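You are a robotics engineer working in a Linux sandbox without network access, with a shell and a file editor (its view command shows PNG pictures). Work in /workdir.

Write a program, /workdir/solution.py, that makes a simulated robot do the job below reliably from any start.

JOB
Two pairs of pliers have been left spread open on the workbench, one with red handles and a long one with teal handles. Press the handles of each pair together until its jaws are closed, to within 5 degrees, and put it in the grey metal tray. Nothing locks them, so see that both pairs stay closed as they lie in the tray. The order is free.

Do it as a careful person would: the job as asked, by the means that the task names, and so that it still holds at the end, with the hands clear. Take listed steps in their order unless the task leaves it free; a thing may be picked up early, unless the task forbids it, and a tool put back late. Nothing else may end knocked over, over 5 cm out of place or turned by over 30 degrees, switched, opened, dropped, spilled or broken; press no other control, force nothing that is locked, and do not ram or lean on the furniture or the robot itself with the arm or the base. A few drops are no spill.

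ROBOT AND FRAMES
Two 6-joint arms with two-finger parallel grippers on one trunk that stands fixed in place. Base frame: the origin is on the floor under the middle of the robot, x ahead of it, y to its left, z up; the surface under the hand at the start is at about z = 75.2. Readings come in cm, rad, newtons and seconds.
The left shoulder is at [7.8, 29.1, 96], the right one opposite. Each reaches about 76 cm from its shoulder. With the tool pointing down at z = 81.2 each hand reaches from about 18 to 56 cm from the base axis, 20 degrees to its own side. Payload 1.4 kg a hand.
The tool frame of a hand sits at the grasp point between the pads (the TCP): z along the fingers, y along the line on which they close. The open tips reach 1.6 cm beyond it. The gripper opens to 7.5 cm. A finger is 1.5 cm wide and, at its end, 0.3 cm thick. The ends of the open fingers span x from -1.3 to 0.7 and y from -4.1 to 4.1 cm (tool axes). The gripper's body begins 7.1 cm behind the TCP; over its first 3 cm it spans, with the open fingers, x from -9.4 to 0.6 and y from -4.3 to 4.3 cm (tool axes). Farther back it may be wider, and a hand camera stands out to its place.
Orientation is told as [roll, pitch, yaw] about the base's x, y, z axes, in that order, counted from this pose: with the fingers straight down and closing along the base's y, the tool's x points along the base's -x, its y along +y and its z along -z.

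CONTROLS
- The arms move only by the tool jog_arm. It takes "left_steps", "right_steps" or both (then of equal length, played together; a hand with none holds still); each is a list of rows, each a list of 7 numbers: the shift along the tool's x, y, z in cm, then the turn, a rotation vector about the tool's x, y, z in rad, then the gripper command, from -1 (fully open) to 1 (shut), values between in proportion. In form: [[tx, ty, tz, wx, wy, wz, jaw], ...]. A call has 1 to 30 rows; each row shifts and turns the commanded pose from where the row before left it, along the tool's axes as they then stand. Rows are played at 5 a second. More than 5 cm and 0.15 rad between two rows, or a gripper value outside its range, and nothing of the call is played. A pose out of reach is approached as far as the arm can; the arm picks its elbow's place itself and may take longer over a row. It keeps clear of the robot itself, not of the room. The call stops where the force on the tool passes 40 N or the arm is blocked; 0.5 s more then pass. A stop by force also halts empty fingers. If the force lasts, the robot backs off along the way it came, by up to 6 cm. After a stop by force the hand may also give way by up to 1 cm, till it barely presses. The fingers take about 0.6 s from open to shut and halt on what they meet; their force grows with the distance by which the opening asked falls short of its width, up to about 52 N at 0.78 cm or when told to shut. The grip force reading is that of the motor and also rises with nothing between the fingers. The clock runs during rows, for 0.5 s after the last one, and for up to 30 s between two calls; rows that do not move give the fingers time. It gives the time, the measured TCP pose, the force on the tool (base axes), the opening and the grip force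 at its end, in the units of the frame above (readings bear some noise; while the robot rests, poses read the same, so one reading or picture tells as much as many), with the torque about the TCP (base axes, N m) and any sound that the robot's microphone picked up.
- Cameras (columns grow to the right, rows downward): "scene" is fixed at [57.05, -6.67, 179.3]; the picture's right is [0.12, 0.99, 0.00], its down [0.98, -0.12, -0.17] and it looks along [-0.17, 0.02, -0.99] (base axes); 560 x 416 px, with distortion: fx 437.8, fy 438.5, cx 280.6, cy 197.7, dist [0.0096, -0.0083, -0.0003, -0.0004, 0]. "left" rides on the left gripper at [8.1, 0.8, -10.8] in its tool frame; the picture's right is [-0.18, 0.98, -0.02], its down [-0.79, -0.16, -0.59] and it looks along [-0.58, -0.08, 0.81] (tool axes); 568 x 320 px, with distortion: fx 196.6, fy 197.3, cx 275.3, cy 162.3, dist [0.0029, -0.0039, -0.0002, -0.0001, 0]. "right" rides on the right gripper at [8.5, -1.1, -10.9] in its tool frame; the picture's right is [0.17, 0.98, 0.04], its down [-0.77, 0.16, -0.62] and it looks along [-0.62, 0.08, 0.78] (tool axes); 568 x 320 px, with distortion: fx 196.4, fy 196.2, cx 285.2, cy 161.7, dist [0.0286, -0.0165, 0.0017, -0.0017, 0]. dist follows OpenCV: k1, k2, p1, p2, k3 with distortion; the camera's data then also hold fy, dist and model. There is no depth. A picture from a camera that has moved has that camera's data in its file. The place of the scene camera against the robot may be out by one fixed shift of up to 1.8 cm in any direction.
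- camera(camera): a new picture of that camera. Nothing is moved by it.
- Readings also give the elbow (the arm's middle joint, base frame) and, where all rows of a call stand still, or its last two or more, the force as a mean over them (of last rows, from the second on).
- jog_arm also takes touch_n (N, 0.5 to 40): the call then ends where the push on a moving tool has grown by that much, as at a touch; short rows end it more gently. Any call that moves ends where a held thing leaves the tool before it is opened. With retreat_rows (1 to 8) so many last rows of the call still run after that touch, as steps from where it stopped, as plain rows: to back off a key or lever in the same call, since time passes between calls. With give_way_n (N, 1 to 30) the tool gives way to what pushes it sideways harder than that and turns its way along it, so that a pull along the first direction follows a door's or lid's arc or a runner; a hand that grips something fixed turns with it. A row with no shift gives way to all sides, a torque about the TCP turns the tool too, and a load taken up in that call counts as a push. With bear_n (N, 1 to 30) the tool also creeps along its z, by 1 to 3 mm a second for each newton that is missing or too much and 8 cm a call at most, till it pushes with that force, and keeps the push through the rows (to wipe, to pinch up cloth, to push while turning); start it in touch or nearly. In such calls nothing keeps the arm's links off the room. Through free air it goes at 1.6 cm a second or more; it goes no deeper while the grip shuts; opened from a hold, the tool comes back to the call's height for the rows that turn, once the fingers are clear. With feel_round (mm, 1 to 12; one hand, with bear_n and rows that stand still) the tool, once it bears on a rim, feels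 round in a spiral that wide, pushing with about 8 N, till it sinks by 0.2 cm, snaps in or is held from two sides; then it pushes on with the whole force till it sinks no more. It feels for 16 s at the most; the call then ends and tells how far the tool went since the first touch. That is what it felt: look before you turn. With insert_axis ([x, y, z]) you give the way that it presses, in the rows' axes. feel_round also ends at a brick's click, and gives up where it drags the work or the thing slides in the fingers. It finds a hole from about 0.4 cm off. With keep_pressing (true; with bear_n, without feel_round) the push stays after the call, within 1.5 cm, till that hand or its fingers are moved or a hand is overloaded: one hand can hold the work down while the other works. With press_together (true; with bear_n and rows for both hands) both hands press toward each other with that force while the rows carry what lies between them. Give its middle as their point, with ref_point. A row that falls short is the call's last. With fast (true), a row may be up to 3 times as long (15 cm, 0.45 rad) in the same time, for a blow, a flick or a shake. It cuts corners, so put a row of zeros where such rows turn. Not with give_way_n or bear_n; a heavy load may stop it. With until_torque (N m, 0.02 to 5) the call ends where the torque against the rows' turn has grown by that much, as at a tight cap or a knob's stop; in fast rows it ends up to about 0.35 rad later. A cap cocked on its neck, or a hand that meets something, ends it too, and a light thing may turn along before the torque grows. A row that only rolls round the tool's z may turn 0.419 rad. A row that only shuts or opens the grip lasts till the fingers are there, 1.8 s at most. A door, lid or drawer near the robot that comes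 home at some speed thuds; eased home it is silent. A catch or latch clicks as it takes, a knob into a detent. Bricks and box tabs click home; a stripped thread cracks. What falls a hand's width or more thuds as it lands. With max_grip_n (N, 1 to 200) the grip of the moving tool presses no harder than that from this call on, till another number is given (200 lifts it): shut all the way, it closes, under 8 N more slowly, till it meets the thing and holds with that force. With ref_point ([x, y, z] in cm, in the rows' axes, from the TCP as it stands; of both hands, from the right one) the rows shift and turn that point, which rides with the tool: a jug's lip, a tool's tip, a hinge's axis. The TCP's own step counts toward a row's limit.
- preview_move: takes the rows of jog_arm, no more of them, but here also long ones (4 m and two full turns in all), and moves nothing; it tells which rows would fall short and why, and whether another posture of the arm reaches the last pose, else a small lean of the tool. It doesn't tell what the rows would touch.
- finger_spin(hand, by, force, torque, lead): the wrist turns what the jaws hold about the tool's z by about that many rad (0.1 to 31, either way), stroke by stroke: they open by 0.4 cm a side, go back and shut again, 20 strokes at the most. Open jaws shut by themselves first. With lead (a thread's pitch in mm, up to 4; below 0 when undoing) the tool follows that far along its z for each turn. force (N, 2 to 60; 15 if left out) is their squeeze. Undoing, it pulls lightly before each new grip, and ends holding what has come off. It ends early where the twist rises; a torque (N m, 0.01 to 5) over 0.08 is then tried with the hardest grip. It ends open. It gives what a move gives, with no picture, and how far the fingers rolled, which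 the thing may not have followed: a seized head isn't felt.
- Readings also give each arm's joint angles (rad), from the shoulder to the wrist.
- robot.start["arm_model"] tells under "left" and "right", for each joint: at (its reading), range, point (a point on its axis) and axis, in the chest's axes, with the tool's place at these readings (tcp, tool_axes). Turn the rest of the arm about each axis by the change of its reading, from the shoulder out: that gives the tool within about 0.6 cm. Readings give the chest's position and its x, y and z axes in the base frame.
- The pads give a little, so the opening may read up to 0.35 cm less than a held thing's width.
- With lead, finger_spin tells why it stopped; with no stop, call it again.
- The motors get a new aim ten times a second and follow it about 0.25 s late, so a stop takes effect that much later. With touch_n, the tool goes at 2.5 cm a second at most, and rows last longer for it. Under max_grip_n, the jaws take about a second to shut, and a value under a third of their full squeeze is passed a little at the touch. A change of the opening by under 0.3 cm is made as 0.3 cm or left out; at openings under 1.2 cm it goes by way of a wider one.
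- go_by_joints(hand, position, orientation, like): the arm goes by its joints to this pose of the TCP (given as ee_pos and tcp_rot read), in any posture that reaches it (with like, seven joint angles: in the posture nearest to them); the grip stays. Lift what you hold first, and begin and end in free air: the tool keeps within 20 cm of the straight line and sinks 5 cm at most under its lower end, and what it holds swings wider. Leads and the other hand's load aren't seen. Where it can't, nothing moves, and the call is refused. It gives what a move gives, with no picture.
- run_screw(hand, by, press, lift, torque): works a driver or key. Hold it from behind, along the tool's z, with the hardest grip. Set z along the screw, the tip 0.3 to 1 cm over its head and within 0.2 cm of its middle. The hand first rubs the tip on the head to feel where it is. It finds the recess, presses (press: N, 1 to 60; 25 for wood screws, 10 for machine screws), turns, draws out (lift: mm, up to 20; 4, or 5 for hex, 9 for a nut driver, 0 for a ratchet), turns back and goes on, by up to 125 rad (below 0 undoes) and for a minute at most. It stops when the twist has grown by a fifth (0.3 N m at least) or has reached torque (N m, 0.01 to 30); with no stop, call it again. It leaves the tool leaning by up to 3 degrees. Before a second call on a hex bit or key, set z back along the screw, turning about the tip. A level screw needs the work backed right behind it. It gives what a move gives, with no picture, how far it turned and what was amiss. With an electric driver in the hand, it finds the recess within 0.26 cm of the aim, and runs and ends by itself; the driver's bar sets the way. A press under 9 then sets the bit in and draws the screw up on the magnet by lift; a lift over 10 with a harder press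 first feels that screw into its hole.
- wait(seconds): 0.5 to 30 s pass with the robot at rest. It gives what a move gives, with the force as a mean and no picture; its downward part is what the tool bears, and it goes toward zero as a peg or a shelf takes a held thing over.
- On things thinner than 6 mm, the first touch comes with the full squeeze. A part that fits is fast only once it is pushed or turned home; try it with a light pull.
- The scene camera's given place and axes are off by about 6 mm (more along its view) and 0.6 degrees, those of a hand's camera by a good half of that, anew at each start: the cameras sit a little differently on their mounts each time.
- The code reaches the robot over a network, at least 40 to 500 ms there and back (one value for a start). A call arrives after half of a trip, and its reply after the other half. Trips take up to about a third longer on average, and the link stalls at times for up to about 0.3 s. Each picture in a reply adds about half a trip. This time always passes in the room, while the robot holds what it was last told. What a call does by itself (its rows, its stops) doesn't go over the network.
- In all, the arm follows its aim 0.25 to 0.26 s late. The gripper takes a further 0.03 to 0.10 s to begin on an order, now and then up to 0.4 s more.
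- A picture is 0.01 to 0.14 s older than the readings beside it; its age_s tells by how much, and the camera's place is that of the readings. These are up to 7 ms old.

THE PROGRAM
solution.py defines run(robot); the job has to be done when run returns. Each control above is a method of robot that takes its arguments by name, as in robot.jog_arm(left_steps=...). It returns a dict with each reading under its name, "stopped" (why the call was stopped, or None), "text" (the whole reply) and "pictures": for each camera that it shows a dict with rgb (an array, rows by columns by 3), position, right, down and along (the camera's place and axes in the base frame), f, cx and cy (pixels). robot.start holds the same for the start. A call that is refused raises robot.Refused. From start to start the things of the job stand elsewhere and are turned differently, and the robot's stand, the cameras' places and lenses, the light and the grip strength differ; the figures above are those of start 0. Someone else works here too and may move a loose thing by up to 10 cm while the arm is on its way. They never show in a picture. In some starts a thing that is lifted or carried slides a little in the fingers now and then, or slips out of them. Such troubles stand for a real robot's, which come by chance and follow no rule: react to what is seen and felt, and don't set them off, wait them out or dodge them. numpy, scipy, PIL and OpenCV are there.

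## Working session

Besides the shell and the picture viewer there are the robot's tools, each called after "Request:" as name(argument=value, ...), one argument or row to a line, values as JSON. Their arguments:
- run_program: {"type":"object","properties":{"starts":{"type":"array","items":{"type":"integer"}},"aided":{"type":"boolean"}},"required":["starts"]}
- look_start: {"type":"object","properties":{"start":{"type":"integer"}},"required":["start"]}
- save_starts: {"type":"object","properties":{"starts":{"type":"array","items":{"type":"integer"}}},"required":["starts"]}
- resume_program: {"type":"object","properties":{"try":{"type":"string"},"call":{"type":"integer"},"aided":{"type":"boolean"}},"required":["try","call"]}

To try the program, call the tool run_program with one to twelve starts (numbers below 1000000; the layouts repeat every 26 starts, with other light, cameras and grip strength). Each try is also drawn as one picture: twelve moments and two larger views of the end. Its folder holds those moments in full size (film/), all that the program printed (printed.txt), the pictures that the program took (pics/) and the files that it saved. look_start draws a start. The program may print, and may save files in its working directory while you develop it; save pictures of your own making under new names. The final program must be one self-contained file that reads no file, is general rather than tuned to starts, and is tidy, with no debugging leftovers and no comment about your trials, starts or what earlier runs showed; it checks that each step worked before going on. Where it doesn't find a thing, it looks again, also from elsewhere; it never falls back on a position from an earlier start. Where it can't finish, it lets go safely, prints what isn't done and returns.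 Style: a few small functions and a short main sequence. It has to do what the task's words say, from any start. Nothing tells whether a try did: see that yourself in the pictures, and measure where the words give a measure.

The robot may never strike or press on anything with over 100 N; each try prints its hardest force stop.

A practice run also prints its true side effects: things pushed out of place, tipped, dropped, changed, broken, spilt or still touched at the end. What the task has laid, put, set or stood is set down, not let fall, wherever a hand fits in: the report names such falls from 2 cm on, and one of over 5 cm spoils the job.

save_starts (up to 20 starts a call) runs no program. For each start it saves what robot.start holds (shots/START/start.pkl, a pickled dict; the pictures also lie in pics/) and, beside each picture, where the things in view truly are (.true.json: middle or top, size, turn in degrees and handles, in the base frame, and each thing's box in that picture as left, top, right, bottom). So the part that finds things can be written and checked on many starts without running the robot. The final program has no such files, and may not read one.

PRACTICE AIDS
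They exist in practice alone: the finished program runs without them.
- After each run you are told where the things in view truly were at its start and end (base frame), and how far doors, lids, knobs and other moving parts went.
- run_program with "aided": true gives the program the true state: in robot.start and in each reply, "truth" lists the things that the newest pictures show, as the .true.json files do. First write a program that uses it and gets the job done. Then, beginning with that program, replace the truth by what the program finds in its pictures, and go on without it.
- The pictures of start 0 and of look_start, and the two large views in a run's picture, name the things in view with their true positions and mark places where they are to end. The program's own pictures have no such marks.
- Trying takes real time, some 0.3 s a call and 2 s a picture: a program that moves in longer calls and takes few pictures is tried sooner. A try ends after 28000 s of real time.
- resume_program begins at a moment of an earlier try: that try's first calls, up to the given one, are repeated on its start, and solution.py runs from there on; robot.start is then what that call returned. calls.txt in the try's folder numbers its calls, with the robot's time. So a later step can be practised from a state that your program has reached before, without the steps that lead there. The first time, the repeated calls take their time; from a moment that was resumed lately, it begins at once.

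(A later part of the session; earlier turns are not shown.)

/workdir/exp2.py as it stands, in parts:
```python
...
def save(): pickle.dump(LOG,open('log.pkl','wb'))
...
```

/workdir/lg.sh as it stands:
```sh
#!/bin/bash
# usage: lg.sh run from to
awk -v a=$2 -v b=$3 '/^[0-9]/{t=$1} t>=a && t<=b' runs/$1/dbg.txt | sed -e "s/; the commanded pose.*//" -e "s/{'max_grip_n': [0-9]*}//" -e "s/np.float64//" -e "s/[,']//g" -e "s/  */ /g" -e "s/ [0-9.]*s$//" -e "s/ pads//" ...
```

```bash
cd /workdir && sed -n 1,420p main.py
```

```text
"""Close the red and the teal pliers by their handles and lay them in the grey tray.

All places are kept in the frame of the scene camera's picture of the bench. Each hand learns
where it truly is in that frame by matching the bench's grain in its own camera's picture.
A pair of pliers is told as (x, y, yaw, opening): its pivot, the way of its jaws, their angle.
"""
from collections import Counter, namedtuple
from contextlib import suppress
from functools import partial

import cv2
import numpy as np
from scipy.interpolate import PchipInterpolator
from scipy.ndimage import gaussian_filter1d, maximum_filter1d
from scipy.optimize import least_squares
from scipy.spatial.distance import cdist
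from scipy.spatial.transform import Rotation as Rot

BENCH = 75.2                # height given to the bench in the scene camera's frame
WORK_AREA = (50, 0), 54     # middle and half width of the square that is searched
TRAY = 12.5, 17.0           # the tray's usual half width and half length
RIM = 5.5                   # height of the tray's walls
PADS = np.array([-0.3, 0, 1.6])     # the point between the fingertips, in the tool's axes
ARM = 50.8                  # upper arm and forearm, stretched nearly straight
BODY = 21.5                 # the robot's base keeps the hands this far ahead of its axis
OPEN = 7.5
CLOSED = np.radians(3.5)    # jaws count as closed below this angle
SPREAD = np.radians(12)     # and as spread above this one
RELAY = 20                  # the cost of changing grips on the bench; a lean of n degrees costs n * n / 25
LEANS = np.radians(sorted(range(-50, 51, 2), key=abs))      # leaning the fingers lengthens the reach
DOWN = np.diag([-1.0, 1.0, -1.0])
FINGER = np.array([(.6, 4.98, -2), (.6, 4.42, 0), (.6, 4.02, 1.4),          # the outline of an open finger,
                   (.55, 3.75, 1.6), (-.4, 3.75, 1.6), (-2.2, 3.75, -.7)])  # in the tool's axes

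# Lengths from the pivot: to the nose, and back to the balance point. The handle of the closed
# pair is a row of (distance back, offset to the side, radius).
Kind = namedtuple("Kind", "nose balance handle")
KINDS = {
    "red": Kind(4.5, 4.0, [(3.34, 1.23, .74), (5.13, 1.58, .44), (6.69, 1.9, .49), (8.88, 2.19, .67),
                           (10.96, 2.23, .63), (12.9, 1.96, .48)]),
    "teal": Kind(3.6, 7.0, [(3.47, 1.2, .75), (5.0, 1.42, .46), (7.09, 1.56, .24), (8.98, 1.57, .47),
                            (11.68, 1.56, .72), (14.81, 1.58, .65), (17.21, 1.41, .49)]),
}
NECK = 3.3                  # this far behind the pivot, spread handles fit between the fingers
CROTCH = 2.3                # this far behind it, shut fingers between the handles meet the joint

Tray = namedtuple("Tray", "centre angle half")
Scene = namedtuple("Scene", "picture tray pliers")
Find = namedtuple("Find", "quality xy thing")           # quality runs from 0 to about 1
Spot = namedtuple("Spot", "cost xy yaw")                # where a pair's balance point is to lie
Stroke = namedtuple("Stroke", "back aside shift")       # where shut fingers go down at a pair, and how they move


class Mishap(Exception):
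    """A step did not work out; the bench has to be looked at anew."""


# ---------------------------------------------------------------- geometry and cameras

def turn(angle):
    return np.array([[np.cos(angle), -np.sin(angle)], [np.sin(angle), np.cos(angle)]])


def way(angle):
    return np.stack([np.cos(angle), np.sin(angle)], -1)


def unit(vector):
    return vector / np.linalg.norm(vector, axis=-1, keepdims=True)


def wrap(angle):
    return (angle + np.pi) % (2 * np.pi) - np.pi


def best(candidates):
    return max(candidates, key=lambda candidate: candidate[0])


def picture(robot, camera):
    return robot.camera(camera=camera)["pictures"][camera]


def project(pic, points):
    d = points - pic["position"]
    z = np.maximum(d @ pic["along"], 1e-3)
    x, y = d @ pic["right"] / z, d @ pic["down"] / z
    k1, k2, p1, p2 = pic["dist"][:4]
    r = np.minimum(x * x + y * y, 3.0)
    g = 1 + k1 * r + k2 * r * r
    return np.stack([pic["f"] * (x * g + 2 * p1 * x * y + p2 * (r + 2 * x * x)) + pic["cx"],
                     pic["fy"] * (y * g + p1 * (r + 2 * y * y) + 2 * p2 * x * y) + pic["cy"]], -1)


def rays(pic, pixels):
    lens = np.array([[pic["f"], 0, pic["cx"]], [0, pic["fy"], pic["cy"]], [0, 0, 1]])
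    n = cv2.undistortPoints(np.float64(pixels).reshape(-1, 1, 2), lens, np.array(pic["dist"]))[:, 0]
    return unit(n[:, :1] * pic["right"] + n[:, 1:] * pic["down"] + pic["along"])


def top_view(pic, centre, half, cell, height=0.0):
    """The picture laid on a level square: its colours, its points, and which of them are in view."""
    steps = np.arange(-half, half, cell)
    grid = np.stack(np.broadcast_arrays(centre[0] + steps[:, None], centre[1] + steps, BENCH + height), -1)
    uv = np.float32(np.clip(project(pic, grid), -9, 9999))
    seen = (uv > 1).all(-1) & (uv < np.array(pic["rgb"].shape[1::-1]) - 2).all(-1)
    return cv2.remap(pic["rgb"], uv, None, cv2.INTER_LINEAR, borderMode=cv2.BORDER_REPLICATE), grid, seen


def stencil_cells(half, cell):
    n = int(half / cell)
    return np.moveaxis(np.mgrid[-n:n + 1, -n:n + 1], 0, -1) * cell


def best_place(image, grid, inside, around):
    """By how much, and where, the image stands out most inside a stencil against around it."""
    stencil = inside / inside.sum() - around / around.sum()
    score = cv2.filter2D(np.float32(image), -1, stencil, borderType=cv2.BORDER_REPLICATE)
    return score.max(), grid[np.unravel_index(score.argmax(), score.shape)][:2]


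# ---------------------------------------------------------------- where a hand truly is

def camera_shift(pic, tcp, axes):
    """How far a hand's camera sits from its given place, in the tool's axes, by the outline of the open fingers."""
    light = np.log(np.float32(pic["rgb"][..., 0]) + 20)
    outline = np.vstack([np.linspace(a, b, 17)[1::2] for a, b in zip(FINGER, FINGER[1:])])
    shifts = 0.1 * np.mgrid[-15:16, -12:13, -17:18].reshape(3, -1).T
    score = -0.03 * (shifts ** 2).sum(1)
    for side in (1, -1):
        uv = project(pic, tcp + (outline * [1, side, 1] - shifts[:, None]) @ axes.T)
        outward = unit(np.gradient(uv, axis=1)) @ turn(-side * np.pi / 2)
        outside, inside = [cv2.remap(light, np.float32(uv + k * outward), None, cv2.INTER_LINEAR) for k in (1, -1)]
        score += np.tanh(2 * (outside - inside)).mean(1)
    return shifts[score.argmax()] * (score.max() > 0.5)


def grain(rgb):
    light = np.log(np.float32(rgb).mean(2) + 25)
    band = cv2.GaussianBlur(light, (0, 0), 1.2) - cv2.GaussianBlur(light, (0, 0), 4)
    return band / np.sqrt(cv2.GaussianBlur(band * band, (0, 0), 5) + 1e-4)


def grain_matches(pic, overview, reach, cell=0.15, half=16):
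    """Pixels of a hand's picture, and the points of the bench that show the same grain."""
    centre = pic["position"] + 10 * pic["along"]
    own, grid, seen = top_view(pic, centre, 30, cell)
    ref, _, known = top_view(overview, centre, 30, cell)
    own, ref, wide, pairs = grain(own), grain(ref), half + reach, []
    for i, j in np.mgrid[wide:len(own) - wide:12, wide:len(own) - wide:12].reshape(2, -1).T:
        patch = np.s_[i - half:i + half + 1, j - half:j + half + 1]
        if not (seen[patch].all() and known[patch].all()):
            continue
        m = cv2.matchTemplate(ref[i - wide:i + wide + 1, j - wide:j + wide + 1], own[patch], cv2.TM_CCOEFF_NORMED)
        u, v = np.unravel_index(m.argmax(), m.shape)
        if m[u, v] > 0.5 and 0 < min(u, v) and max(u, v) < 2 * reach:
            du, dv = [(a - c) / (2 * (a + c) - 4 * b - 1e-6) for a, b, c in (m[u - 1:u + 2, v], m[u, v - 1:v + 2])]
            pairs.append((grid[i, j], grid[i, j] + cell * np.array([u + du - reach, v + dv - reach, 0])))
    pairs = np.reshape(pairs, (-1, 2, 3))
    return project(pic, pairs[:, 0]), pairs[:, 1]


def corrected(pic, tcp, error):
    rot = Rot.from_rotvec(error[3:]).as_matrix()
    axes = {name: rot @ pic[name] for name in ("right", "down", "along")}
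    return dict(pic, position=tcp + error[:3] + rot @ (pic["position"] - tcp), **axes)


def pose_error(pic, overview, tcp, error):
    """Shift and turn from a hand's pose as read to its pose as seen; None if the grain doesn't tell."""
    for reach, scales in ((36, (10, 4, 2)), (10, (2, 1)), (4, (1,))):
        pixels, points = grain_matches(corrected(pic, tcp, error), overview, reach)
        if len(points) < 12:
            return None
        for scale in scales:
            fit = least_squares(lambda e: (project(corrected(pic, tcp, e), points) - pixels).ravel(), error,
                                loss="cauchy", f_scale=scale, x_scale=[1, 1, 1, .05, .05, .05])
            error = fit.x
    agreeing = (np.linalg.norm(fit.fun.reshape(-1, 2), axis=1) < 2).sum()
    return error if agreeing >= 40 and abs(error[:3]).max() < 6 and abs(error[3:]).max() < 0.2 else None


# ---------------------------------------------------------------- the pliers

def tint(rgb, colour):
    r, g, b = np.moveaxis(np.float32(rgb), -1, 0)
    return (r - np.maximum(g, b) if colour == "red" else (g + b) / 2 - r) / (r + g + b + 150)


def smooth_handle(rows):
    rows = np.array(rows)
    back = np.linspace(rows[0, 0], rows[-1, 0], 45)
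    return np.c_[-back, PchipInterpolator(rows[:, 0], rows[:, 1:])(back)]


HANDLES = {colour: smooth_handle(kind.handle) for colour, kind in KINDS.items()}


def beads(colour, pose):
    """Both handles as strings of beads: their middles and radii."""
    handle = HANDLES[colour]
    xy = np.vstack([handle[:, :2] * [1, s] @ turn(pose[2] - s * pose[3] / 2).T for s in (1, -1)]) + pose[:2]
    return np.c_[xy, np.full(len(xy), BENCH + 0.7)], np.tile(handle[:, 2], 2)


def off_handles(colour, pose, xy):
    middles, radii = beads(colour, pose)
    return (np.linalg.norm(xy[..., None, :] - middles[::2, :2], axis=-1) - radii[::2]).min(-1)


def behind_pivot(pose, back, aside=0.0):
    return pose[:2] + turn(pose[2]) @ [-back, aside]


def balance_point(colour, pose):
    return behind_pivot(pose, KINDS[colour].balance)


def spine(colour, xy, yaw):
    """Points from the nose to the handles' ends of pliers that have their balance point at xy."""
    kind = KINDS[colour]
    along = kind.balance + np.linspace(kind.nose - 1.5, 1.0 - kind.handle[-1][0], 10)
    return xy[..., None, :] + along[:, None] * way(yaw)[..., None, :]


def fit_pliers(pic, colour, pose):
    """Fit the handles to the coloured outline near a pose; gives how well they fit (0 to 1) and the pose."""
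    view, grid, seen = top_view(pic, behind_pivot(pose, 9), 12, 0.25, 0.7)
    near = tint(view, colour)[seen & (off_handles(colour, pose, grid[..., :2]) < 2)]
    if len(near) < 300 or np.ptp(np.percentile(near, [45, 95])) < 0.05:
        return 0.0, pose
    shade = cv2.resize(tint(pic["rgb"], colour), None, fx=3, fy=3, interpolation=cv2.INTER_CUBIC)
    mask = np.uint8(shade > np.percentile(near, [45, 95]).mean())
    outlines = [c[::4, 0] for c in cv2.findContours(mask, cv2.RETR_LIST, cv2.CHAIN_APPROX_NONE)[0] if len(c) > 45]
    if not outlines:
        return 0.0, pose
    edge = rays(pic, (np.vstack(outlines) - 1) / 3)

    def gaps(p):
        middles, radii = beads(colour, p)
        d = middles - pic["position"]
        return np.sqrt(np.maximum((d * d).sum(1) - (edge @ d.T) ** 2, 0)) - radii

    edge = edge[gaps(pose).min(1) < 1.5]
    if len(edge) < 30:
        return 0.0, pose
    limits = np.r_[pose[:3] - [4, 4, 0.5], -0.1], np.r_[pose[:3] + [4, 4, 0.5], 0.8]
    for scale in (0.5, 0.12):
        pose = least_squares(lambda p: gaps(p).min(1), pose, bounds=limits,
                             loss="cauchy", f_scale=scale, x_scale=[1, 1, .1, .1]).x
    left = gaps(pose)
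    return np.exp(-(left.min(1) / 0.25) ** 2).mean() * (left.min(0) < 0.3).mean(), pose


def find_pliers(pic, colour, cell=0.35):
    """Search the whole bench for a pair, however it is turned and spread."""
    view, grid, seen = top_view(pic, *WORK_AREA, cell, 0.7)
    shade = np.where(seen, tint(view, colour), np.median(tint(view, colour)[seen]))
    cells, guesses = stencil_cells(12, cell), []
    for yaw in np.radians(np.arange(0, 360, 6)):
        for opening in np.radians([0, 8, 16, 24, 32]):
            pose = np.r_[9 * way(yaw), yaw, opening]
            off = off_handles(colour, pose, cells)
            score, xy = best_place(shade, grid, off < 0, abs(off - 0.9) < 0.5)
            guesses.append((score, pose + np.r_[xy, 0, 0]))
    guesses.sort(key=lambda guess: -guess[0])
    quality, pose = best(fit_pliers(pic, colour, pose) for _, pose in guesses[:8])
    return Find(quality, behind_pivot(pose, 8), pose)


# ---------------------------------------------------------------- the tray

def brownness(rgb):
    r, g, b = np.moveaxis(np.float32(rgb), -1, 0)
    return (r - (g + b) / 2) / (r + g + b + 30)


def find_wall(pic, centre, angle, usual, span):
    """Score and distance of the wall in one direction: edges at its foot and rim, and wood beyond it."""
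    offsets = usual + np.arange(-6, 6, 0.1)
    xy = centre + offsets[:, None, None] * way(angle) + np.linspace(-span, span, 50)[:, None] * way(angle + np.pi / 2)
    edges, browning = 0, []
    for height, play in ((0, 7), (RIM, 3)):
        uv = np.float32(project(pic, np.dstack([xy, np.full(xy.shape[:2], BENCH + height)])))
        rgb = cv2.remap(np.float32(pic["rgb"]), uv, None, cv2.INTER_LINEAR, borderValue=[np.nan] * 3)
        light, brown = [np.nan_to_num(blur * gaussian_filter1d(values, blur, 0, order=1)).mean(1)
                        for values, blur in ((np.log(rgb.mean(2) + 20), 1.5), (brownness(rgb), 3))]
        edges += np.sqrt(maximum_filter1d(abs(light), play))
        browning.append(brown)
    seen_from_outside = (pic["position"][:2] - centre) @ way(angle) > offsets
    score = edges + 25 * np.where(seen_from_outside, *browning)
    return score.max(), offsets[score.argmax()]


def fit_tray(pic, centre, rough):
    """Fit four walls round a rough place and angle; gives how clearly they show, and the tray."""
    fits = []
    for angle in rough + np.radians(np.arange(-15, 15.1, 0.5)):
        walls = [find_wall(pic, centre, angle + k * np.pi / 2, TRAY[k % 2], TRAY[1 - k % 2] - 4) for k in range(4)]
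        fits.append((*np.transpose(walls), angle))
    scores, walls, angle = max(fits, key=lambda fit: fit[0].sum())
    for k in np.flatnonzero(scores < 0.6):      # a wall out of view is taken to be on the near side of usual
        walls[k] = 1.85 * TRAY[k % 2] - walls[k - 2]
    return scores.sum(), Tray(centre + turn(angle) @ (walls[:2] - walls[2:]) / 2, angle, (walls[:2] + walls[2:]) / 2)


def find_tray(pic, cell=0.6):
    """The large grey rectangle with walls round it."""
    view, grid, seen = top_view(pic, *WORK_AREA, cell, RIM / 2)
    brown = cv2.medianBlur(brownness(view), 5)
    grey, wood = np.percentile(brown[seen], [12, 75])
    greyness = np.clip((grey + wood - 2 * brown) / (wood - grey + 1e-6), -1, 1) * seen * (grid[..., 0] > BODY)
    finds = []
    for sector in np.radians(np.arange(-90, 90, 5)).reshape(6, -1):
        unclaimed = greyness.copy()
        stencils = [((abs(stencil_cells(27, cell) @ turn(angle)) - TRAY).max(-1), angle) for angle in sector]
        for _ in range(3):
            contrast, centre, angle = best((*best_place(unclaimed, grid, out < -1, abs(out - 2.5) < 1.5), angle)
                                           for out, angle in stencils)
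            clearness, tray = fit_tray(pic, centre, angle)
            finds.append(Find((clearness + 2 * contrast) / 8, tray.centre, tray))
            unclaimed[depth_in(tray, grid[..., :2]) > 0] = 0
    return best(finds)


def depth_in(tray, xy):
    """How far points lie inside the tray's nearest wall."""
    return (tray.half - abs((xy - tray.centre) @ turn(tray.angle))).min(-1)


def tray_unmoved(scene, pic):
    """Whether the stains on the tray's floor are where they were, as far as the arm lets them be seen."""
    (old, grid, seen), (new, _, _) = [top_view(p, scene.tray.centre, 22, 0.15) for p in (scene.picture, pic)]
    old, new = grain(old), grain(new)
    both, first, second = [cv2.blur(product, (25, 25)) for product in (old * new, old * old, new * new)]
    floor = seen & (depth_in(scene.tray, grid[..., :2]) > 4)
    return (both > 0.6 * np.sqrt(abs(first * second)))[floor].mean() > 0.1


def stowed(scene, colour):
    pose = scene.pliers[colour]
    if pose is None:
        return False
    points = spine(colour, balance_point(colour, pose), pose[2])
    return depth_in(scene.tray, points).min() > 0


def finished(scene, colour):
    return stowed(scene, colour) and scene.pliers[colour][3] < CLOSED


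# ---------------------------------------------------------------- the hands

def tool_pose(xy, height, heading, lean=0.0, gap=4.0):
    """TCP and axes for pads over xy and the lower tip at a height, the tool's x toward the heading and leant about it."""
    axes = Rot.from_euler("ZX", [heading - np.pi, lean]).as_matrix() @ DOWN
    z = BENCH + height + (gap / 2 + 0.2) * abs(axes[2, 1])
    return np.concatenate([xy, np.full_like(xy[..., :1], z)], -1) - axes @ PADS, axes


class Hand:
    def __init__(self, robot, name):
        self.robot, self.name, self.side = robot, name, 1 if name == "left" else -1
        self.root = np.array([6.0, 30.0 * self.side, 96.0])
        self.error, self.jaw = np.zeros(6), -1.0
        self.read(robot.start)
        self.mount = camera_shift(robot.start["pictures"][name], self.read_place, self.read_axes)
        self.register(robot.start["pictures"][name], robot.start["pictures"]["scene"])

    def read(self, reply):
        self.read_place = np.array(reply[self.name + "_ee_pos"])
        self.read_axes = Rot.from_euler("xyz", reply[self.name + "_tcp_rot"]).as_matrix() @ DOWN
        self.gap = reply[self.name + "_finger_gap"]
        self.push = reply[self.name + "_contact_force"][2]

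    def register(self, pic, overview):
        """Set the hand's place right by a picture from it; gives the picture with its camera's true place."""
        pic = dict(pic, position=pic["position"] + self.read_axes @ self.mount)
        error = pose_error(pic, overview, self.read_place, self.error)
        if error is not None:
            self.error = error
        return corrected(pic, self.read_place, self.error)

    def look(self, overview):
        return self.register(picture(self.robot, self.name), overview)

    @property
    def place(self):
        return self.read_place + self.error[:3]

    @property
    def axes(self):
        return Rot.from_rotvec(self.error[3:]).as_matrix() @ self.read_axes

    @property
    def xy(self):
        return (self.place + self.axes @ PADS)[:2]

    @property
    def height(self):
        """Of the lower fingertip over the bench."""
        return (self.place + self.axes @ PADS)[2] - (self.gap / 2 + 0.2) * abs(self.axes[2, 1]) - BENCH

    @property
    def heading(self):
        return np.arctan2(self.axes[1, 0], self.axes[0, 0])

    @property
    def holding(self):
        return self.jaw == 1 and self.gap > 1

    def as_read(self, place, axes):
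        return place - self.error[:3], Rot.from_rotvec(-self.error[3:]).as_matrix() @ axes

    def posture(self, place, axes):
        """For poses as read: the arm's length left over, the wrist's roll, and the level way out along the arm."""
        wrist = place - axes @ [4.39, 0, 16.65] - self.root
        distance = np.hypot(wrist[..., 0], wrist[..., 1])
        out = wrist * [1, 1, 0] / distance[..., None]
        pitch = np.arctan2(out @ axes[:, 2], -axes[2, 2])
```

```bash
cd /workdir && sed -n 420,900p main.py
```

```text
        pitch = np.arctan2(out @ axes[:, 2], -axes[2, 2])
        stretch = np.hypot(distance - 2 - 7.39 * np.sin(pitch), wrist[..., 2] + 7.39 * np.cos(pitch))
        roll = np.arccos(np.clip(-np.cos(pitch) * (out @ axes[:, 0]) - np.sin(pitch) * axes[2, 0], -1, 1))
        return ARM - stretch, roll, out

    def reaches(self, place, axes, spare):
        slack, roll, _ = self.posture(*self.as_read(place, axes))
        off_body = place[..., 0] - 6 * abs(axes[0, 0]) - BODY
        return (np.minimum(slack, off_body) > spare) & (slack < 37) & (roll < 2.15 - 0.3 * min(spare, 1.4))

    def least_lean(self, xy, heading):
        """The smallest lean of the fingers that reaches down to xy with some to spare; infinite where none does."""
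        least = np.full(xy.shape[:-1], np.inf)
        for lean in LEANS[-7::-1]:
            least[self.reaches(*tool_pose(xy, 0, heading, lean), spare=0.6)] = lean
        return least

    def pose_at(self, xy, height, heading):
        """The pose for a place, leant no more than its reach calls for."""
        poses = [tool_pose(xy, height, heading, lean, self.gap) for lean in LEANS]
        slack = [self.posture(*self.as_read(*pose))[0] for pose in poses]
        return poses[np.argmax(np.minimum(slack, 0.4) - 4 * abs(LEANS))]

    def jog(self, rows, **options):
        for first in range(0, len(rows), 30):
            steps = [[*map(float, row), self.jaw] for row in rows[first:first + 30]]
            reply = self.robot.jog_arm(**{self.name + "_steps": steps}, **options)
            self.read(reply)
            if reply["stopped"]:
                raise Mishap(reply["stopped"])

    def rows_to(self, place, axes, pace):
        """A straight path, drawn in where the arm is too short; the wrist rolls through the middle of its range."""
        places, ends = zip((self.read_place, self.read_axes), self.as_read(place, axes))
        angles = Rot.from_matrix(np.array(ends) @ DOWN).as_euler("ZXY")
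        bearings = np.array([np.arctan2(y, x) for x, y, _ in places - self.root])
        angles[:, 0] = bearings + wrap(angles[:, 0] - bearings)
        length, swing = np.linalg.norm(places[1] - places[0]), abs(angles[1] - angles[0]).sum()
        n = int(max(length / pace, swing / min(0.14, 0.05 * pace))) + 2
        places, frames = np.linspace(*places, n), Rot.from_euler("ZXY", np.linspace(*angles, n)).as_matrix() @ DOWN
        for k in range(1, n):
            slack, _, out = self.posture(places[k], frames[k])
            places[k] += 1.2 * min(slack, 0) * out
        return [np.r_[a.T @ shift, Rot.from_matrix(a.T @ b).as_rotvec()]
                for shift, a, b in zip(np.diff(places, axis=0), frames, frames[1:])]

    def move(self, place, axes, pace=3.0, within=3.0):
        """Go to a pose, and make up for what the soft joints leave undone."""
        for _ in range(4):
            self.jog(self.rows_to(place, axes, pace))
            if np.linalg.norm(place - self.place) < within:
                return
        if np.linalg.norm(place - self.place) > within + 1:
            raise Mishap(f"the {self.name} hand did not get to its place")

    def hover(self, xy, height, heading, **options):
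        self.move(*self.pose_at(xy, height, heading), **options)

    def touch_down(self, xy, heading):
        """Sink till the hand gets no deeper and bears lightly; its soft joints keep the push small."""
        stalls = 0
        for _ in range(7):
            height = self.height
            step = np.clip(height + 0.4, 0.7, 3)
            self.jog(self.rows_to(*self.pose_at(xy, height - step, heading), pace=0.6))
            stalls = stalls + 1 if self.push > 3.5 and height - self.height < 0.2 else 0
            if self.push > 15 or stalls == (1 if self.height < 0.8 else 2):
                break

    def rise(self, to, pace=1.5):
        self.hover(self.xy, to, self.heading, pace=pace, within=1.5)

    def fingers(self, gap, force=200):
        """Set the opening. A handle that yields can stop the call as if it had been lost; it is then made again."""
        self.jaw = float(1 - 2 * min(gap, OPEN) / OPEN)
        for _ in range(4):
            with suppress(Mishap):
                return self.jog(np.zeros((3, 6)), max_grip_n=force)
        raise Mishap(f"the {self.name} fingers keep being stopped")

    def let_go(self):
        """Ease the fingers off what they hold, and lift them clear."""
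        width = self.gap
        for wider in (0.4, 1.5):
            self.fingers(width + wider)
        self.rise(5, pace=0.8)

    def park(self):
        """Go up and aside, out of the scene camera's view; what is still held is set down first."""
        aside = np.array([18.0, 50.0 * self.side, 100.0])
        if self.holding:
            self.touch_down(self.xy, self.heading)
            self.let_go()
        if self.height < 11:
            self.rise(13, pace=2.5)
        if np.linalg.norm(aside - self.place) > 5:
            self.jaw = -1.0
            self.move(aside, DOWN, pace=4, within=4)


# ---------------------------------------------------------------- choosing hands and places

def clutter(scene, colour, cell):
    """Points of the bench, and which of them bear something other than this pair; cracks don't count."""
    pose, (view, grid, seen) = scene.pliers[colour], top_view(scene.picture, *WORK_AREA, cell, 0.7)
    xy = grid[..., :2]
    own = (off_handles(colour, pose, xy) < 0.9) | (np.linalg.norm((xy - pose[:2]) @ turn(pose[2]) / [6, 3.5], axis=-1) < 1)
    near = view[seen & (np.linalg.norm(xy - pose[:2], axis=-1) < 20)]
    view[own] = wood = np.median(near[brownness(near) > np.percentile(brownness(near), 30)], axis=0)
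    view = cv2.morphologyEx(view, cv2.MORPH_CLOSE, np.ones((int(1.5 / cell) | 1,) * 2))
    unlike = np.log((view + 20.0) / (wood + 20))
    odd = (np.ptp(unlike, axis=-1) > 0.22) | (unlike.mean(-1) > 0.35) | (unlike.mean(-1) < -0.55)
    return xy, odd & ~own | ~seen


def grips(hands):
    """Each hand with each twist: its heading less the yaw of the pair that it takes."""
    return [(hand, twist) for hand in hands for twist in (np.pi, 0.0)]


def level_grips(hands, colour, pose):
    xy = np.array([behind_pivot(pose, back) for back in (NECK, KINDS[colour].balance)])
    return [(hand, twist) for hand, twist in grips(hands) if hand.reaches(*tool_pose(xy, 2, pose[2] + twist), 1).all()]


def tray_spots(hand, twist, colour, tray):
    """Every way for a hand to lay a pair in the tray, as rows of (cost, x, y, yaw); lean and tight room cost."""
    xy, spots = tray.centre + stencil_cells(13, 1.0).reshape(-1, 2) @ turn(tray.angle).T, []
    for yaw in tray.angle + np.radians(np.arange(0, 360, 10)):
        lean = hand.least_lean(xy, yaw + twist)
        room = depth_in(tray, spine(colour, xy, yaw)).min(-1) - 2.5
        slope = np.tan(np.clip(lean, -1, 1))[:, None]
        for x, y in ((-6, -3.5), (-6, 3.5), (1, -3.5), (1, 3.5)):       # the fingers' corners at the rim's height
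            corner = xy + x * way(yaw + twist) + (y + (RIM + 0.5) * slope) * way(yaw + twist + np.pi / 2)
            room = np.minimum(room, depth_in(tray, corner))
        cost = np.degrees(lean) ** 2 / 25 + 6 * np.maximum(2.2 - room, 0) ** 2 - 0.1 * room
        spots.append(np.c_[cost, xy, np.full(len(xy), yaw)][(room > 0.6) & np.isfinite(lean)])
    spots = np.vstack(spots)
    return spots[spots[:, 0].argsort()]


def rival_spots(hands, colour, scene):
    """Where the other pair lies in the tray, or could be laid later: costs and spines."""
    other = next(c for c in KINDS if c != colour)
    if stowed(scene, other):
        pose = scene.pliers[other]
        return [(0, spine(other, balance_point(other, pose), pose[2]))]
    spots = np.vstack([tray_spots(*grip, other, scene.tray)[:80] for grip in grips(hands)])
    return [(1.5 * spot[0], spine(other, spot[1:3], spot[3])) for spot in spots]


def share_of_tray(hand, twist, colour, rivals, scene):
    """The best spot in the tray that leaves room for the other pair; turning the pair costs a little."""
    spots, choice = tray_spots(hand, twist, colour, scene.tray), Spot(np.inf, None, None)
    spots[:, 0] += 8 * abs(wrap(spots[:, 3] - scene.pliers[colour][2]))
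    spines = spine(colour, spots[:, 1:3], spots[:, 3]).reshape(-1, 2)
    for rival_cost, rival in rivals if len(spots) else []:
        apart = cdist(spines, rival).reshape(len(spots), -1).min(1)
        cost = np.where(apart > 5, rival_cost + spots[:, 0] + 6 * np.maximum(7.2 - apart, 0) ** 2, np.inf)
        if cost.min() < choice.cost:
            choice = Spot(cost.min(), spots[cost.argmin(), 1:3], spots[cost.argmin(), 3])
    return choice


def bench_spot(users, yaws, colour, scene, cell=0.5):
    """A stretch of bare bench for a pair, near where it lies and well within reach of all the given grips."""
    pose, (xy, odd), choice = scene.pliers[colour], clutter(scene, colour, cell), Spot(np.inf, None, None)
    taken = np.float32(odd | (depth_in(scene.tray, xy) > -4))
    for yaw in yaws:
        footprint = (abs(stencil_cells(14, cell) @ turn(yaw)) < [12.5, 5.5]).all(-1)
        cost = 1000 * cv2.filter2D(taken, -1, footprint / footprint.sum()) + 8 * abs(wrap(yaw - pose[2]))
        cost += 0.03 * ((xy - balance_point(colour, pose)) ** 2).sum(-1)
        for hand, twist in users:
            cost[~hand.reaches(*tool_pose(xy, 7, yaw + twist), spare=3)] = np.inf
        if cost.min() < choice.cost:
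            choice = Spot(cost.min(), xy.reshape(-1, 2)[cost.argmin()], yaw)
    return choice


def plan(hands, colour, scene):
    """The grip that takes a pair, and where to: the tray, or the bench if another grip reaches the tray better."""
    rivals = rival_spots(hands, colour, scene)
    shares = {grip: share_of_tray(*grip, colour, rivals, scene) for grip in grips(hands)}
    options = [(np.inf, None, None)]
    for grip in level_grips(hands, colour, scene.pliers[colour]):
        options.append((shares[grip].cost, grip, shares[grip]))
        for taker, share in shares.items():
            if share.cost + RELAY < shares[grip].cost:
                relay = bench_spot([grip, taker], np.radians(np.arange(0, 360, 10)), colour, scene)
                options.append((share.cost + RELAY + relay.cost, grip, relay))
    _, grip, spot = min(options, key=lambda option: option[0])
    if grip is None:
        raise Mishap(f"neither hand can bring the {colour} pliers to the tray")
    return *grip, spot


def closing_stroke(hands, colour, scene):
    """Pushes a pair that lies open in the tray by its far handle, till the near one bears on a wall."""
    if not stowed(scene, colour):
        return None
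    pose, back = scene.pliers[colour], KINDS[colour].balance + 1.5
    far_side = np.sign(way(pose[2] + np.pi / 2) @ pose[:2])
    aside, inward = far_side * (3.9 + back * np.tan(pose[3] / 2)), way(pose[2] - far_side * np.pi / 2)
    lengths = np.arange(0, 20, 0.25)
    path = behind_pivot(pose, back, aside) + lengths[:, None] * inward
    pushed = sum(off_handles(c, scene.pliers[c], path).min() < 0 for c in KINDS if stowed(scene, c))
    return Stroke(back, aside, max([2, *lengths[depth_in(scene.tray, path) > 4 * pushed]]) * inward)


def righting_stroke(hands, colour, scene):
    """Draws a pair off the tray's wall, or into reach, by the slot between its handles."""
    pose, tray, slot = scene.pliers[colour], scene.tray, KINDS[colour].balance + 1
    middle = balance_point(colour, pose)
    if depth_in(tray, middle) > 0:
        return None if stowed(scene, colour) else Stroke(slot, 0, 5 * unit(tray.centre - middle))
    at_wall = depth_in(tray, middle) > -5 or depth_in(tray, spine(colour, middle, pose[2])).max() > -1
    if at_wall or not level_grips(hands, colour, pose):
        spot = min((bench_spot([grip], [pose[2]], colour, scene) for grip in grips(hands)), key=lambda s: s.cost)
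        if spot.xy is not None:
            return Stroke(slot, 0, min(np.linalg.norm(spot.xy - middle) + 1.5, 12) * unit(spot.xy - middle))
    return None


def freeing_stroke(hands, colour, scene, cell=0.25):
    """Draws a pair jaws first away from whatever its handles or the fingers would catch."""
    pose, kind, (xy, odd) = scene.pliers[colour], KINDS[colour], clutter(scene, colour, cell)
    distances = [0] + [d for d in range(1, 11) if level_grips(hands, colour, pose + np.r_[d * way(pose[2]), 0, 0])]
    along, across = ((xy[odd] - pose[:2]) @ turn(pose[2])).T
    back = np.c_[distances] - along
    reach = np.maximum(2.5 + back.clip(0) * np.tan(pose[3] / 2), 4.5 * ((back > 2) & (back < kind.balance + 1.5)))
    caught = ((abs(across) < reach) & (back > -kind.nose - 1) & (back < kind.handle[-1][0] + 0.5)).sum(1) * cell ** 2
    if stowed(scene, colour) or caught[0] < caught.min() + 0.5:
        return None
    return Stroke(CROTCH + 3, 0, (distances[np.argmax(caught < caught.min() + 0.2)] + 4) * way(pose[2]))


# Each gives None where it is not called for, and is made at most so many times on a pair.
STROKES = {closing_stroke: 3, righting_stroke: 4, freeing_stroke: 3}


# ---------------------------------------------------------------- the steps

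def locate(hands, overview, find):
    """Find a thing in the overview; while doubt remains, look with the hands as well. None if it isn't seen."""
    found = find(overview)
    lookouts = np.mgrid[40:63:22, -24:25:16].reshape(2, -1).T.astype(float)
    lookouts = lookouts[np.linalg.norm(lookouts - found.xy - [6, 0], axis=1).argsort()]
    for xy, enough in zip(lookouts, np.linspace(0.78, 0.45, len(lookouts))):
        if found.quality > enough:
            break
        hand = max(hands, key=lambda h: h.side * xy[1])
        hand.hover(xy, 13, -hand.side * np.pi / 2)
        found = best([found, find(hand.look(overview))])
        hand.park()
    return found.thing if found.quality > 0.45 else None


def survey(robot, hands, last):
    """Clear the view, and find both pairs, and the tray unless it is still seen where it last was."""
    for hand in hands:
        hand.park()
    overview = picture(robot, "scene")
    tray = last.tray if last and tray_unmoved(last, overview) else locate(hands, overview, find_tray)
    if tray is None:
        raise Mishap("the tray is not to be seen")
    return Scene(overview, tray, {c: locate(hands, overview, partial(find_pliers, colour=c)) for c in KINDS})


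def sight(hand, colour, pose, scene):
    """The pliers' pose from close by."""
    quality, seen = fit_pliers(hand.look(scene.picture), colour, pose)
    if quality < 0.35 or np.linalg.norm(seen[:2] - pose[:2]) > 2.5:
        raise Mishap(f"the {colour} pliers are no longer where they were")
    return seen


def stand_fingers(hand, twist, colour, pose, place, scene):
    """Bring the fingertips down at a place (back, aside) of a pair, looking on the way; gives the pair's pose."""
    for height, pace, within in ((8, 4, 3), (2.8, 1.5, 1.5))[int(hand.height < 8):]:
        hand.hover(behind_pivot(pose, *place), height, pose[2] + twist, pace=pace, within=within)
        pose = sight(hand, colour, pose, scene)
    hand.hover(behind_pivot(pose, *place), 2.2, pose[2] + twist, pace=1, within=0.3)
    hand.touch_down(behind_pivot(pose, *place), pose[2] + twist)
    return pose


def drag(hands, colour, stroke, scene):
    """Slide a pair along with the tips of the shut fingers."""
    pose = scene.pliers[colour]
    ends = behind_pivot(pose, stroke.back, stroke.aside) + [[0], [1]] * stroke.shift

    def ease(hand, twist):
        """Best are upright fingers in line with the pair that trail their backs and keep them off the rim."""
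        lean, front = abs(hand.least_lean(ends, pose[2] + twist)).max(), way(pose[2] + twist)
        over_rim = depth_in(scene.tray, ends) * depth_in(scene.tray, ends - 6 * front) < 0
        return 0.1 * front @ unit(stroke.shift) - lean - 0.4 * abs(np.sin(twist)) - over_rim.any()

    _, hand, twist = best((ease(h, t), h, t) for h in hands for t in np.radians(np.arange(0, 360, 30)))
    hand.fingers(0, force=18)
    stand_fingers(hand, twist, colour, pose, (stroke.back, stroke.aside), scene)
    hand.hover(ends[1], hand.height + 0.6, hand.heading, pace=0.6, within=0.8)
    hand.hover(ends[1] - unit(stroke.shift), hand.height + 1, hand.heading, pace=0.8)
    hand.rise(5, pace=1)


def close_pliers(hand, twist, colour, scene):
    """Press a pair's handles together, and end up holding it at its balance point."""
    pose, balance = scene.pliers[colour], KINDS[colour].balance
    for _ in range(4):
        pose = stand_fingers(hand, twist, colour, pose, (NECK if pose[3] > SPREAD else balance, 0), scene)
        if hand.height > 1:
            raise Mishap(f"the fingers did not get down beside the {colour} handles")
        hand.fingers(0, force=18)
        ahead = (pose[:2] - hand.xy) @ way(pose[2])
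        pose = sight(hand, colour, np.r_[hand.xy + ahead * way(pose[2]), pose[2], 0], scene)
        off_balance = abs((balance_point(colour, pose) - hand.xy) @ way(pose[2]))
        if pose[3] < CLOSED and off_balance < 0.8 and 3.2 < hand.gap < 4.5:
            hand.fingers(0)
            return
        hand.fingers(OPEN)
        hand.rise(3.5)
    raise Mishap(f"the {colour} pliers did not close")


def carry(hand, xy, heading, scene):
    """Lift the held pair and take it over a spot, above the rim if the tray is near; gives the view from there."""
    height = RIM + 3 if depth_in(scene.tray, np.array([hand.xy, xy])).max() > -12 else 4.5
    hand.rise(height)
    hand.hover(xy, height, heading, pace=2.5, within=1)
    view = hand.look(scene.picture)
    hand.hover(xy, height - 1.5, heading, pace=1.5, within=0.7)
    if not hand.holding:
        raise Mishap("the pliers slipped from the fingers")
    return view


def set_down(hand, xy, heading):
    hand.hover(xy, 2.5, heading, pace=1.2, within=0.7)
    hand.touch_down(xy, heading)
    if hand.height > 1.3:
        raise Mishap("something is in the way below the pliers")
    hand.let_go()


def deliver(hand, twist, spot, scene):
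    """Lay the held pair on its spot; if that can't be done, put it back where it lay."""
    origin = hand.xy, hand.heading
    try:
        view = carry(hand, spot.xy, spot.yaw + twist, scene)
        if not (tray_unmoved(scene, view) or tray_unmoved(scene, picture(hand.robot, "scene"))):
            raise Mishap("the tray has been moved")
        set_down(hand, spot.xy, spot.yaw + twist)
    finally:
        if hand.holding:
            carry(hand, *origin, scene)
            set_down(hand, *origin)


def advance(hands, colour, scene, made):
    """Do the next thing that a pair needs: a stroke if it lies badly, else close it and take it on."""
    for planner, most in STROKES.items():
        if made[planner, colour] < most and (stroke := planner(hands, colour, scene)):
            made[planner, colour] += 1
            drag(hands, colour, stroke, scene)
            return
    if depth_in(scene.tray, balance_point(colour, scene.pliers[colour])) > -4:
        raise Mishap(f"the tray's walls keep the fingers from the {colour} pliers")
    hand, twist, spot = plan(hands, colour, scene)
    close_pliers(hand, twist, colour, scene)
    deliver(hand, twist, spot, scene)


def run(robot):
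    hands = Hand(robot, "right"), Hand(robot, "left")
    scene, undone, made = None, list(KINDS), Counter()
    for rounds_left in range(16, -1, -1):
        try:
            scene = survey(robot, hands, scene)
            undone = [colour for colour in KINDS if not finished(scene, colour)]
            in_view = [colour for colour in undone if scene.pliers[colour] is not None]
            if not undone or not rounds_left:
                break
            if not in_view:
                raise Mishap("the pliers are not to be seen")
            advance(hands, in_view[0 if rounds_left > 9 else rounds_left % len(in_view)], scene, made)
        except (Mishap, robot.Refused) as trouble:
            print(f"Looking again: {trouble}.")
    for colour in undone:
        print(f"Not done: the {colour} pliers do not lie closed in the tray.")
    if not undone:
        print("Both pairs of pliers lie closed in the tray.")
```

```bash
cd /workdir && ./lg.sh 018_start1 320 470 | grep -v "pose_error\|PIC\| fit" | cut -c1-220; ls runs/018_start1; ls runs/018_start1/pics | head -100
```

```text
323.8 R 16 [ 18.38 -49.76] h 23.44 [ 0.1 -0.4 -1.2] gap 7.5 0.0 F [1.7 -0.5 0.3] 
 tray_unmoved True
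 find_pliers (([63.52 -6.84 88.93 -0.08]) 0.95)
 find_pliers (([ 31.1 -5.94 105.72 32.34]) 0.93)
 freeing_stroke Stroke(back=5.3 aside=0 shift=([-1.35 4.81]))
333.1 R 3 [ 18.3 -49.8] h 23.48 [ 0.2 -0.4 -1.1] gap 0.03 0.1 F [1.6 -1.6 0.9] 
336.2 R 12 [ 32.36 -11.32] h 8.16 [-74.4 -0.4 0.2] gap 0.03 0.1 F [-3.7 -2.6 -0.2] 
338.4 R 4 [ 32.96 -10.83] h 3.17 [-74. 0.8 -0.2] gap 0.03 0.0 F [-1.3 -0.4 2.6] 
340.2 R 2 [ 32.43 -11.15] h 2.10 [-74.2 -0.2 0. ] gap 0.03 0.1 F [-2.2 -0.6 2.1] 
341.9 R 5 [ 32.62 -10.96] h 0.57 [-73.9 0.1 0.1] gap 0.03 0.1 F [-3.4 -2.4 8.7] 
342.9 R 2 [ 32.61 -10.96] h 0.53 [-73.8 -0. 0.7] gap 0.03 0.1 F [-1.9 -2.5 14.5] 
345.4 R 9 [ 32.35 -10.65] h 0.66 [-75.9 -0.1 -8.8] gap 0.01 0.1 F [0.1 -14.5 17.4] 
>>> Looking again: stopped in row 8 (R hand): the force on the tool passed its limit at 40 N (the readings are from after the stop)
349.2 R 5 [31.56 -8.78] h 12.34 [-75.2 -0.6 1. ] gap 0.03 0.1 F [-0.6 0.9 -2.8] 
352.3 R 12 [ 18.15 -49.66] h 22.91 [-0.2 0.8 -0.7] gap 7.5 0.1 F [-2.4 4.3 -3.0] 
 tray_unmoved True
 find_pliers (([63.52 -6.84 88.92 -0.07]) 0.95)
 find_pliers (([ 31.1 -5.93 105.74 32.24]) 0.94)
 freeing_stroke Stroke(back=5.3 aside=0 shift=([-1.36 4.81]))
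362.1 R 3 [ 18.13 -49.7 ] h 22.96 [ 0. 1. -0.3] gap 0.0 0.1 F [0.1 -0.9 -0.4] 
365.2 R 12 [ 32.71 -11.51] h 8.10 [-74.2 -0. -0.6] gap 0.0 0.1 F [-4.6 -3.6 -0.1] 
367.4 R 4 [ 33.07 -10.96] h 3.02 [-74.1 1. 0.1] gap 0.0 0.1 F [1.9 0.2 0.9] 
368.9 R 1 [ 32.49 -11.2 ] h 2.13 [-74.2 -0.3 0.2] gap 0.0 0.0 F [-3.3 -2.8 2.4] 
370.6 R 5 [ 32.49 -11. ] h 0.64 [-74. -0.3 0.2] gap 0.0 0.1 F [-1.7 -4.1 10.1] 
371.7 R 2 [ 32.51 -11.01] h 0.59 [-74. -0.2 0.2] gap 0.0 0.1 F [-1.1 -3.4 18.4] 
374.2 R 9 [ 32.27 -10.74] h 0.70 [-76.1 -0.5 -9.2] gap 0.0 0.1 F [-0.1 -14.1 19.5] 
>>> Looking again: stopped in row 8 (R hand): the force on the tool passed its limit at 45 N (the readings are from after the stop)
378.5 R 5 [31.29 -7.66] h 12.45 [-75.1 -0.6 1. ] gap 0.0 0.1 F [0.5 0.6 -1.1] 
381.6 R 12 [ 18.46 -49.75] h 23.08 [-0.2 0.8 -0.7] gap 7.48 0.1 F [-2.7 5.6 -3.1] 
 tray_unmoved True
 find_pliers (([63.52 -6.84 88.96 -0.07]) 0.95)
 find_pliers (([ 30.96 -4.7 105.57 31.13]) 0.93)
 plan (teal R 0 2.9 ([55.08 -7.76]) 90)
389.3 R 12 [31.31 -8.48] h 7.78 [-74.3 -0.3 -0.1] gap 7.48 0.1 F [-4.3 -3.8 0.7] 
391.5 R 4 [32.49 -7.6 ] h 3.15 [-74.2 0.5 -0.1] gap 7.48 0.0 F [-0.1 -0.2 1.3] 
393.3 R 2 [31.77 -8.01] h 2.02 [-74.3 0. -0.1] gap 7.48 0.1 F [-2.9 -2.4 1.3] 
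395.0 R 5 [31.86 -7.86] h 0.61 [-74.3 0.2 0.2] gap 7.45 0.0 F [-3.5 -3.9 9.4] 
396.1 R 2 [31.86 -7.85] h 0.56 [-74.2 -0.2 0.3] gap 7.43 0.1 F [-5.8 -4.4 17.5] 
400.8 R 3 [32.23 -7.57] h 0.56 [-74.6 0.3 1.2] gap 3.88 14.9 F [-1.1 -3.4 13.9] 
402.9 R 3 [33.77 -7.14] h 0.58 [-75. 3. 1.7] gap 7.48 0.1 F [0.0 -3.5 13.2] 
404.0 R 2 [31.92 -7.89] h 1.27 [-74.5 -3.4 -0.6] gap 7.48 0.1 F [-2.7 -1.0 0.6] 
405.1 R 2 [33.23 -7.22] h 2.48 [-75. -1.8 -0.5] gap 7.48 0.1 F [1.7 0.5 -2.2] 
406.4 R 3 [ 33.13 -10.65] h 3.05 [-78.8 0.6 0.3] gap 7.48 0.0 F [3.2 2.7 -1.6] 
407.9 R 1 [ 33.31 -10.74] h 2.86 [-78.9 1.2 0.2] gap 7.48 0.1 F [-1.1 1.5 1.5] 
408.8 R 1 [ 32.81 -10.93] h 2.13 [-78.9 0.1 -0.2] gap 7.48 0.1 F [-2.1 -1.2 2.1] 
410.5 R 5 [ 32.92 -10.77] h 0.55 [-78.9 0.1 -0.2] gap 7.48 0.0 F [-2.2 -3.0 10.3] 
411.6 R 2 [ 32.9 -10.75] h 0.52 [-78.9 -0. -0.1] gap 7.48 0.0 F [-3.7 -4.4 17.7] 
417.7 R 3 [ 33.11 -10.62] h 0.51 [-78.9 0. 1. ] gap 3.64 15.0 F [-2.4 -2.6 16.3] 
419.6 R 3 [ 33.25 -10.75] h 0.61 [-79.3 0.2 1.1] gap 3.58 51.1 F [-0.8 -3.4 16.9] 
421.5 R 6 [ 31.99 -11.63] h 4.85 [-79.3 -2.8 -2.3] gap 3.58 51.0 F [2.5 1.5 -5.3] 
422.8 R 3 [ 33.06 -10.84] h 8.44 [-79.3 0. -0.9] gap 3.57 51.1 F [4.2 2.4 -6.3] 
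425.3 R 9 [55.05 -7.42] h 9.36 [-89.6 5.6 0.9] gap 3.58 51.4 F [-11.4 -3.2 -4.6] 
427.0 R 2 [54.96 -7.7 ] h 6.86 [-90. 3.6 -0.2] gap 3.58 51.6 F [-15.1 -4.4 -5.6] 
 tray_unmoved True
428.5 R 4 [55.31 -7.9 ] h 2.55 [-90.2 2.2 -0.3] gap 3.58 51.2 F [-10.3 -3.2 -4.2] 
430.2 R 5 [55.49 -7.66] h 0.79 [-90.2 2.9 -0. ] gap 3.58 50.5 F [0.8 1.1 0.8] 
431.5 R 3 [55.42 -7.57] h 0.76 [-90.1 2.9 0.5] gap 3.58 51.3 F [4.9 1.6 5.5] 
432.8 R 3 [55.65 -7.42] h 0.77 [-90.2 3. 1.3] gap 3.99 0.4 F [-5.6 -1.6 3.0] 
434.3 R 3 [56.04 -7.31] h 0.74 [-90.2 4.2 1.5] gap 5.1 0.3 F [4.7 0.8 3.9] 
436.2 R 6 [55.32 -7.27] h 2.56 [-89.8 3.3 0.2] gap 5.1 0.0 F [-1.6 -1.5 -1.8] 
437.8 R 4 [56.22 -7.27] h 5.54 [-90.2 6.7 0.1] gap 5.1 0.1 F [13.4 5.0 -1.4] 
439.4 R 4 [56.32 -7.24] h 12.94 [-90.1 12. -0.1] gap 5.1 0.0 F [13.9 4.2 1.6] 
443.0 R 15 [ 17.95 -49.68] h 23.04 [-0.2 0.6 -0.9] gap 7.49 0.2 F [0.2 1.0 -2.3] 
 tray_unmoved True
 find_pliers (([63.52 -6.84 88.95 -0.08]) 0.95)
 find_pliers (([55.44 -0.8 90.45 0.2 ]) 0.93)
>>> Both pairs of pliers lie closed in the tray.
calls.txt
dbg.txt
film
film.png
pics
printed.txt
solution.py
000_left.json
000_left.png
000_right.json
000_right.png
000_scene.json
000_scene.png
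004_scene.json
004_scene.png
007_left.json
007_left.png
009_left.json
009_left.png
016_left.json
016_left.png
022_left.json
022_left.png
024_scene.json
024_scene.png
036_scene.json
036_scene.png
039_right.json
039_right.png
041_right.json
041_right.png
049_right.json
049_right.png
060_scene.json
060_scene.png
063_right.json
063_right.png
067_right.json
067_right.png
071_left.json
071_left.png
075_right.json
075_right.png
079_right.json
079_right.png
083_left.json
083_left.png
087_left.json
087_left.png
091_left.json
091_left.png
095_left.json
095_left.png
097_left.json
097_left.png
103_left.json
103_left.png
108_left.json
108_left.png
111_scene.json
111_scene.png
122_scene.json
122_scene.png
124_right.json
124_right.png
126_right.json
126_right.png
132_right.json
132_right.png
139_right.json
139_right.png
151_scene.json
151_scene.png
154_right.json
154_right.png
156_right.json
156_right.png
165_scene.json
165_scene.png
168_right.json
168_right.png
170_right.json
170_right.png
179_scene.json
179_scene.png
181_right.json
181_right.png
183_right.json
183_right.png
188_right.json
188_right.png
194_right.json
194_right.png
200_right.json
200_right.png
206_right.json
206_right.png
217_scene.json
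217_scene.png
```

```bash
cd /workdir && python3 -c "
from PIL import Image
d='runs/018_start1/pics/'
a=Image.open(d+'151_scene.png').resize((1120,832),Image.LANCZOS)
b=Image.open(d+'156_right.png').resize((1136,640),Image.LANCZOS)
m=Image.new('RGB',(1136,1472)); m.paste(a,(0,0)); m.paste(b,(0,832)); m.save('m1.png')
"; grep -n "" runs/018_start1/calls.txt | sed -n 150,166p | cut -c1-900
```

```text
150:150 381.8 s camera
151:151 389.3 s jog_arm
152:152 389.5 s camera
153:153 391.5 s jog_arm
154:154 391.7 s camera
155:155 393.3 s jog_arm
156:156 395.0 s jog_arm
157:157 396.1 s jog_arm
158:158 400.8 s jog_arm
159:159 400.9 s camera
160:160 402.9 s jog_arm
161:161 404.0 s jog_arm
162:162 405.1 s jog_arm
163:163 406.4 s jog_arm
164:164 406.5 s camera
165:165 407.9 s jog_arm
166:166 408.8 s jog_arm
```

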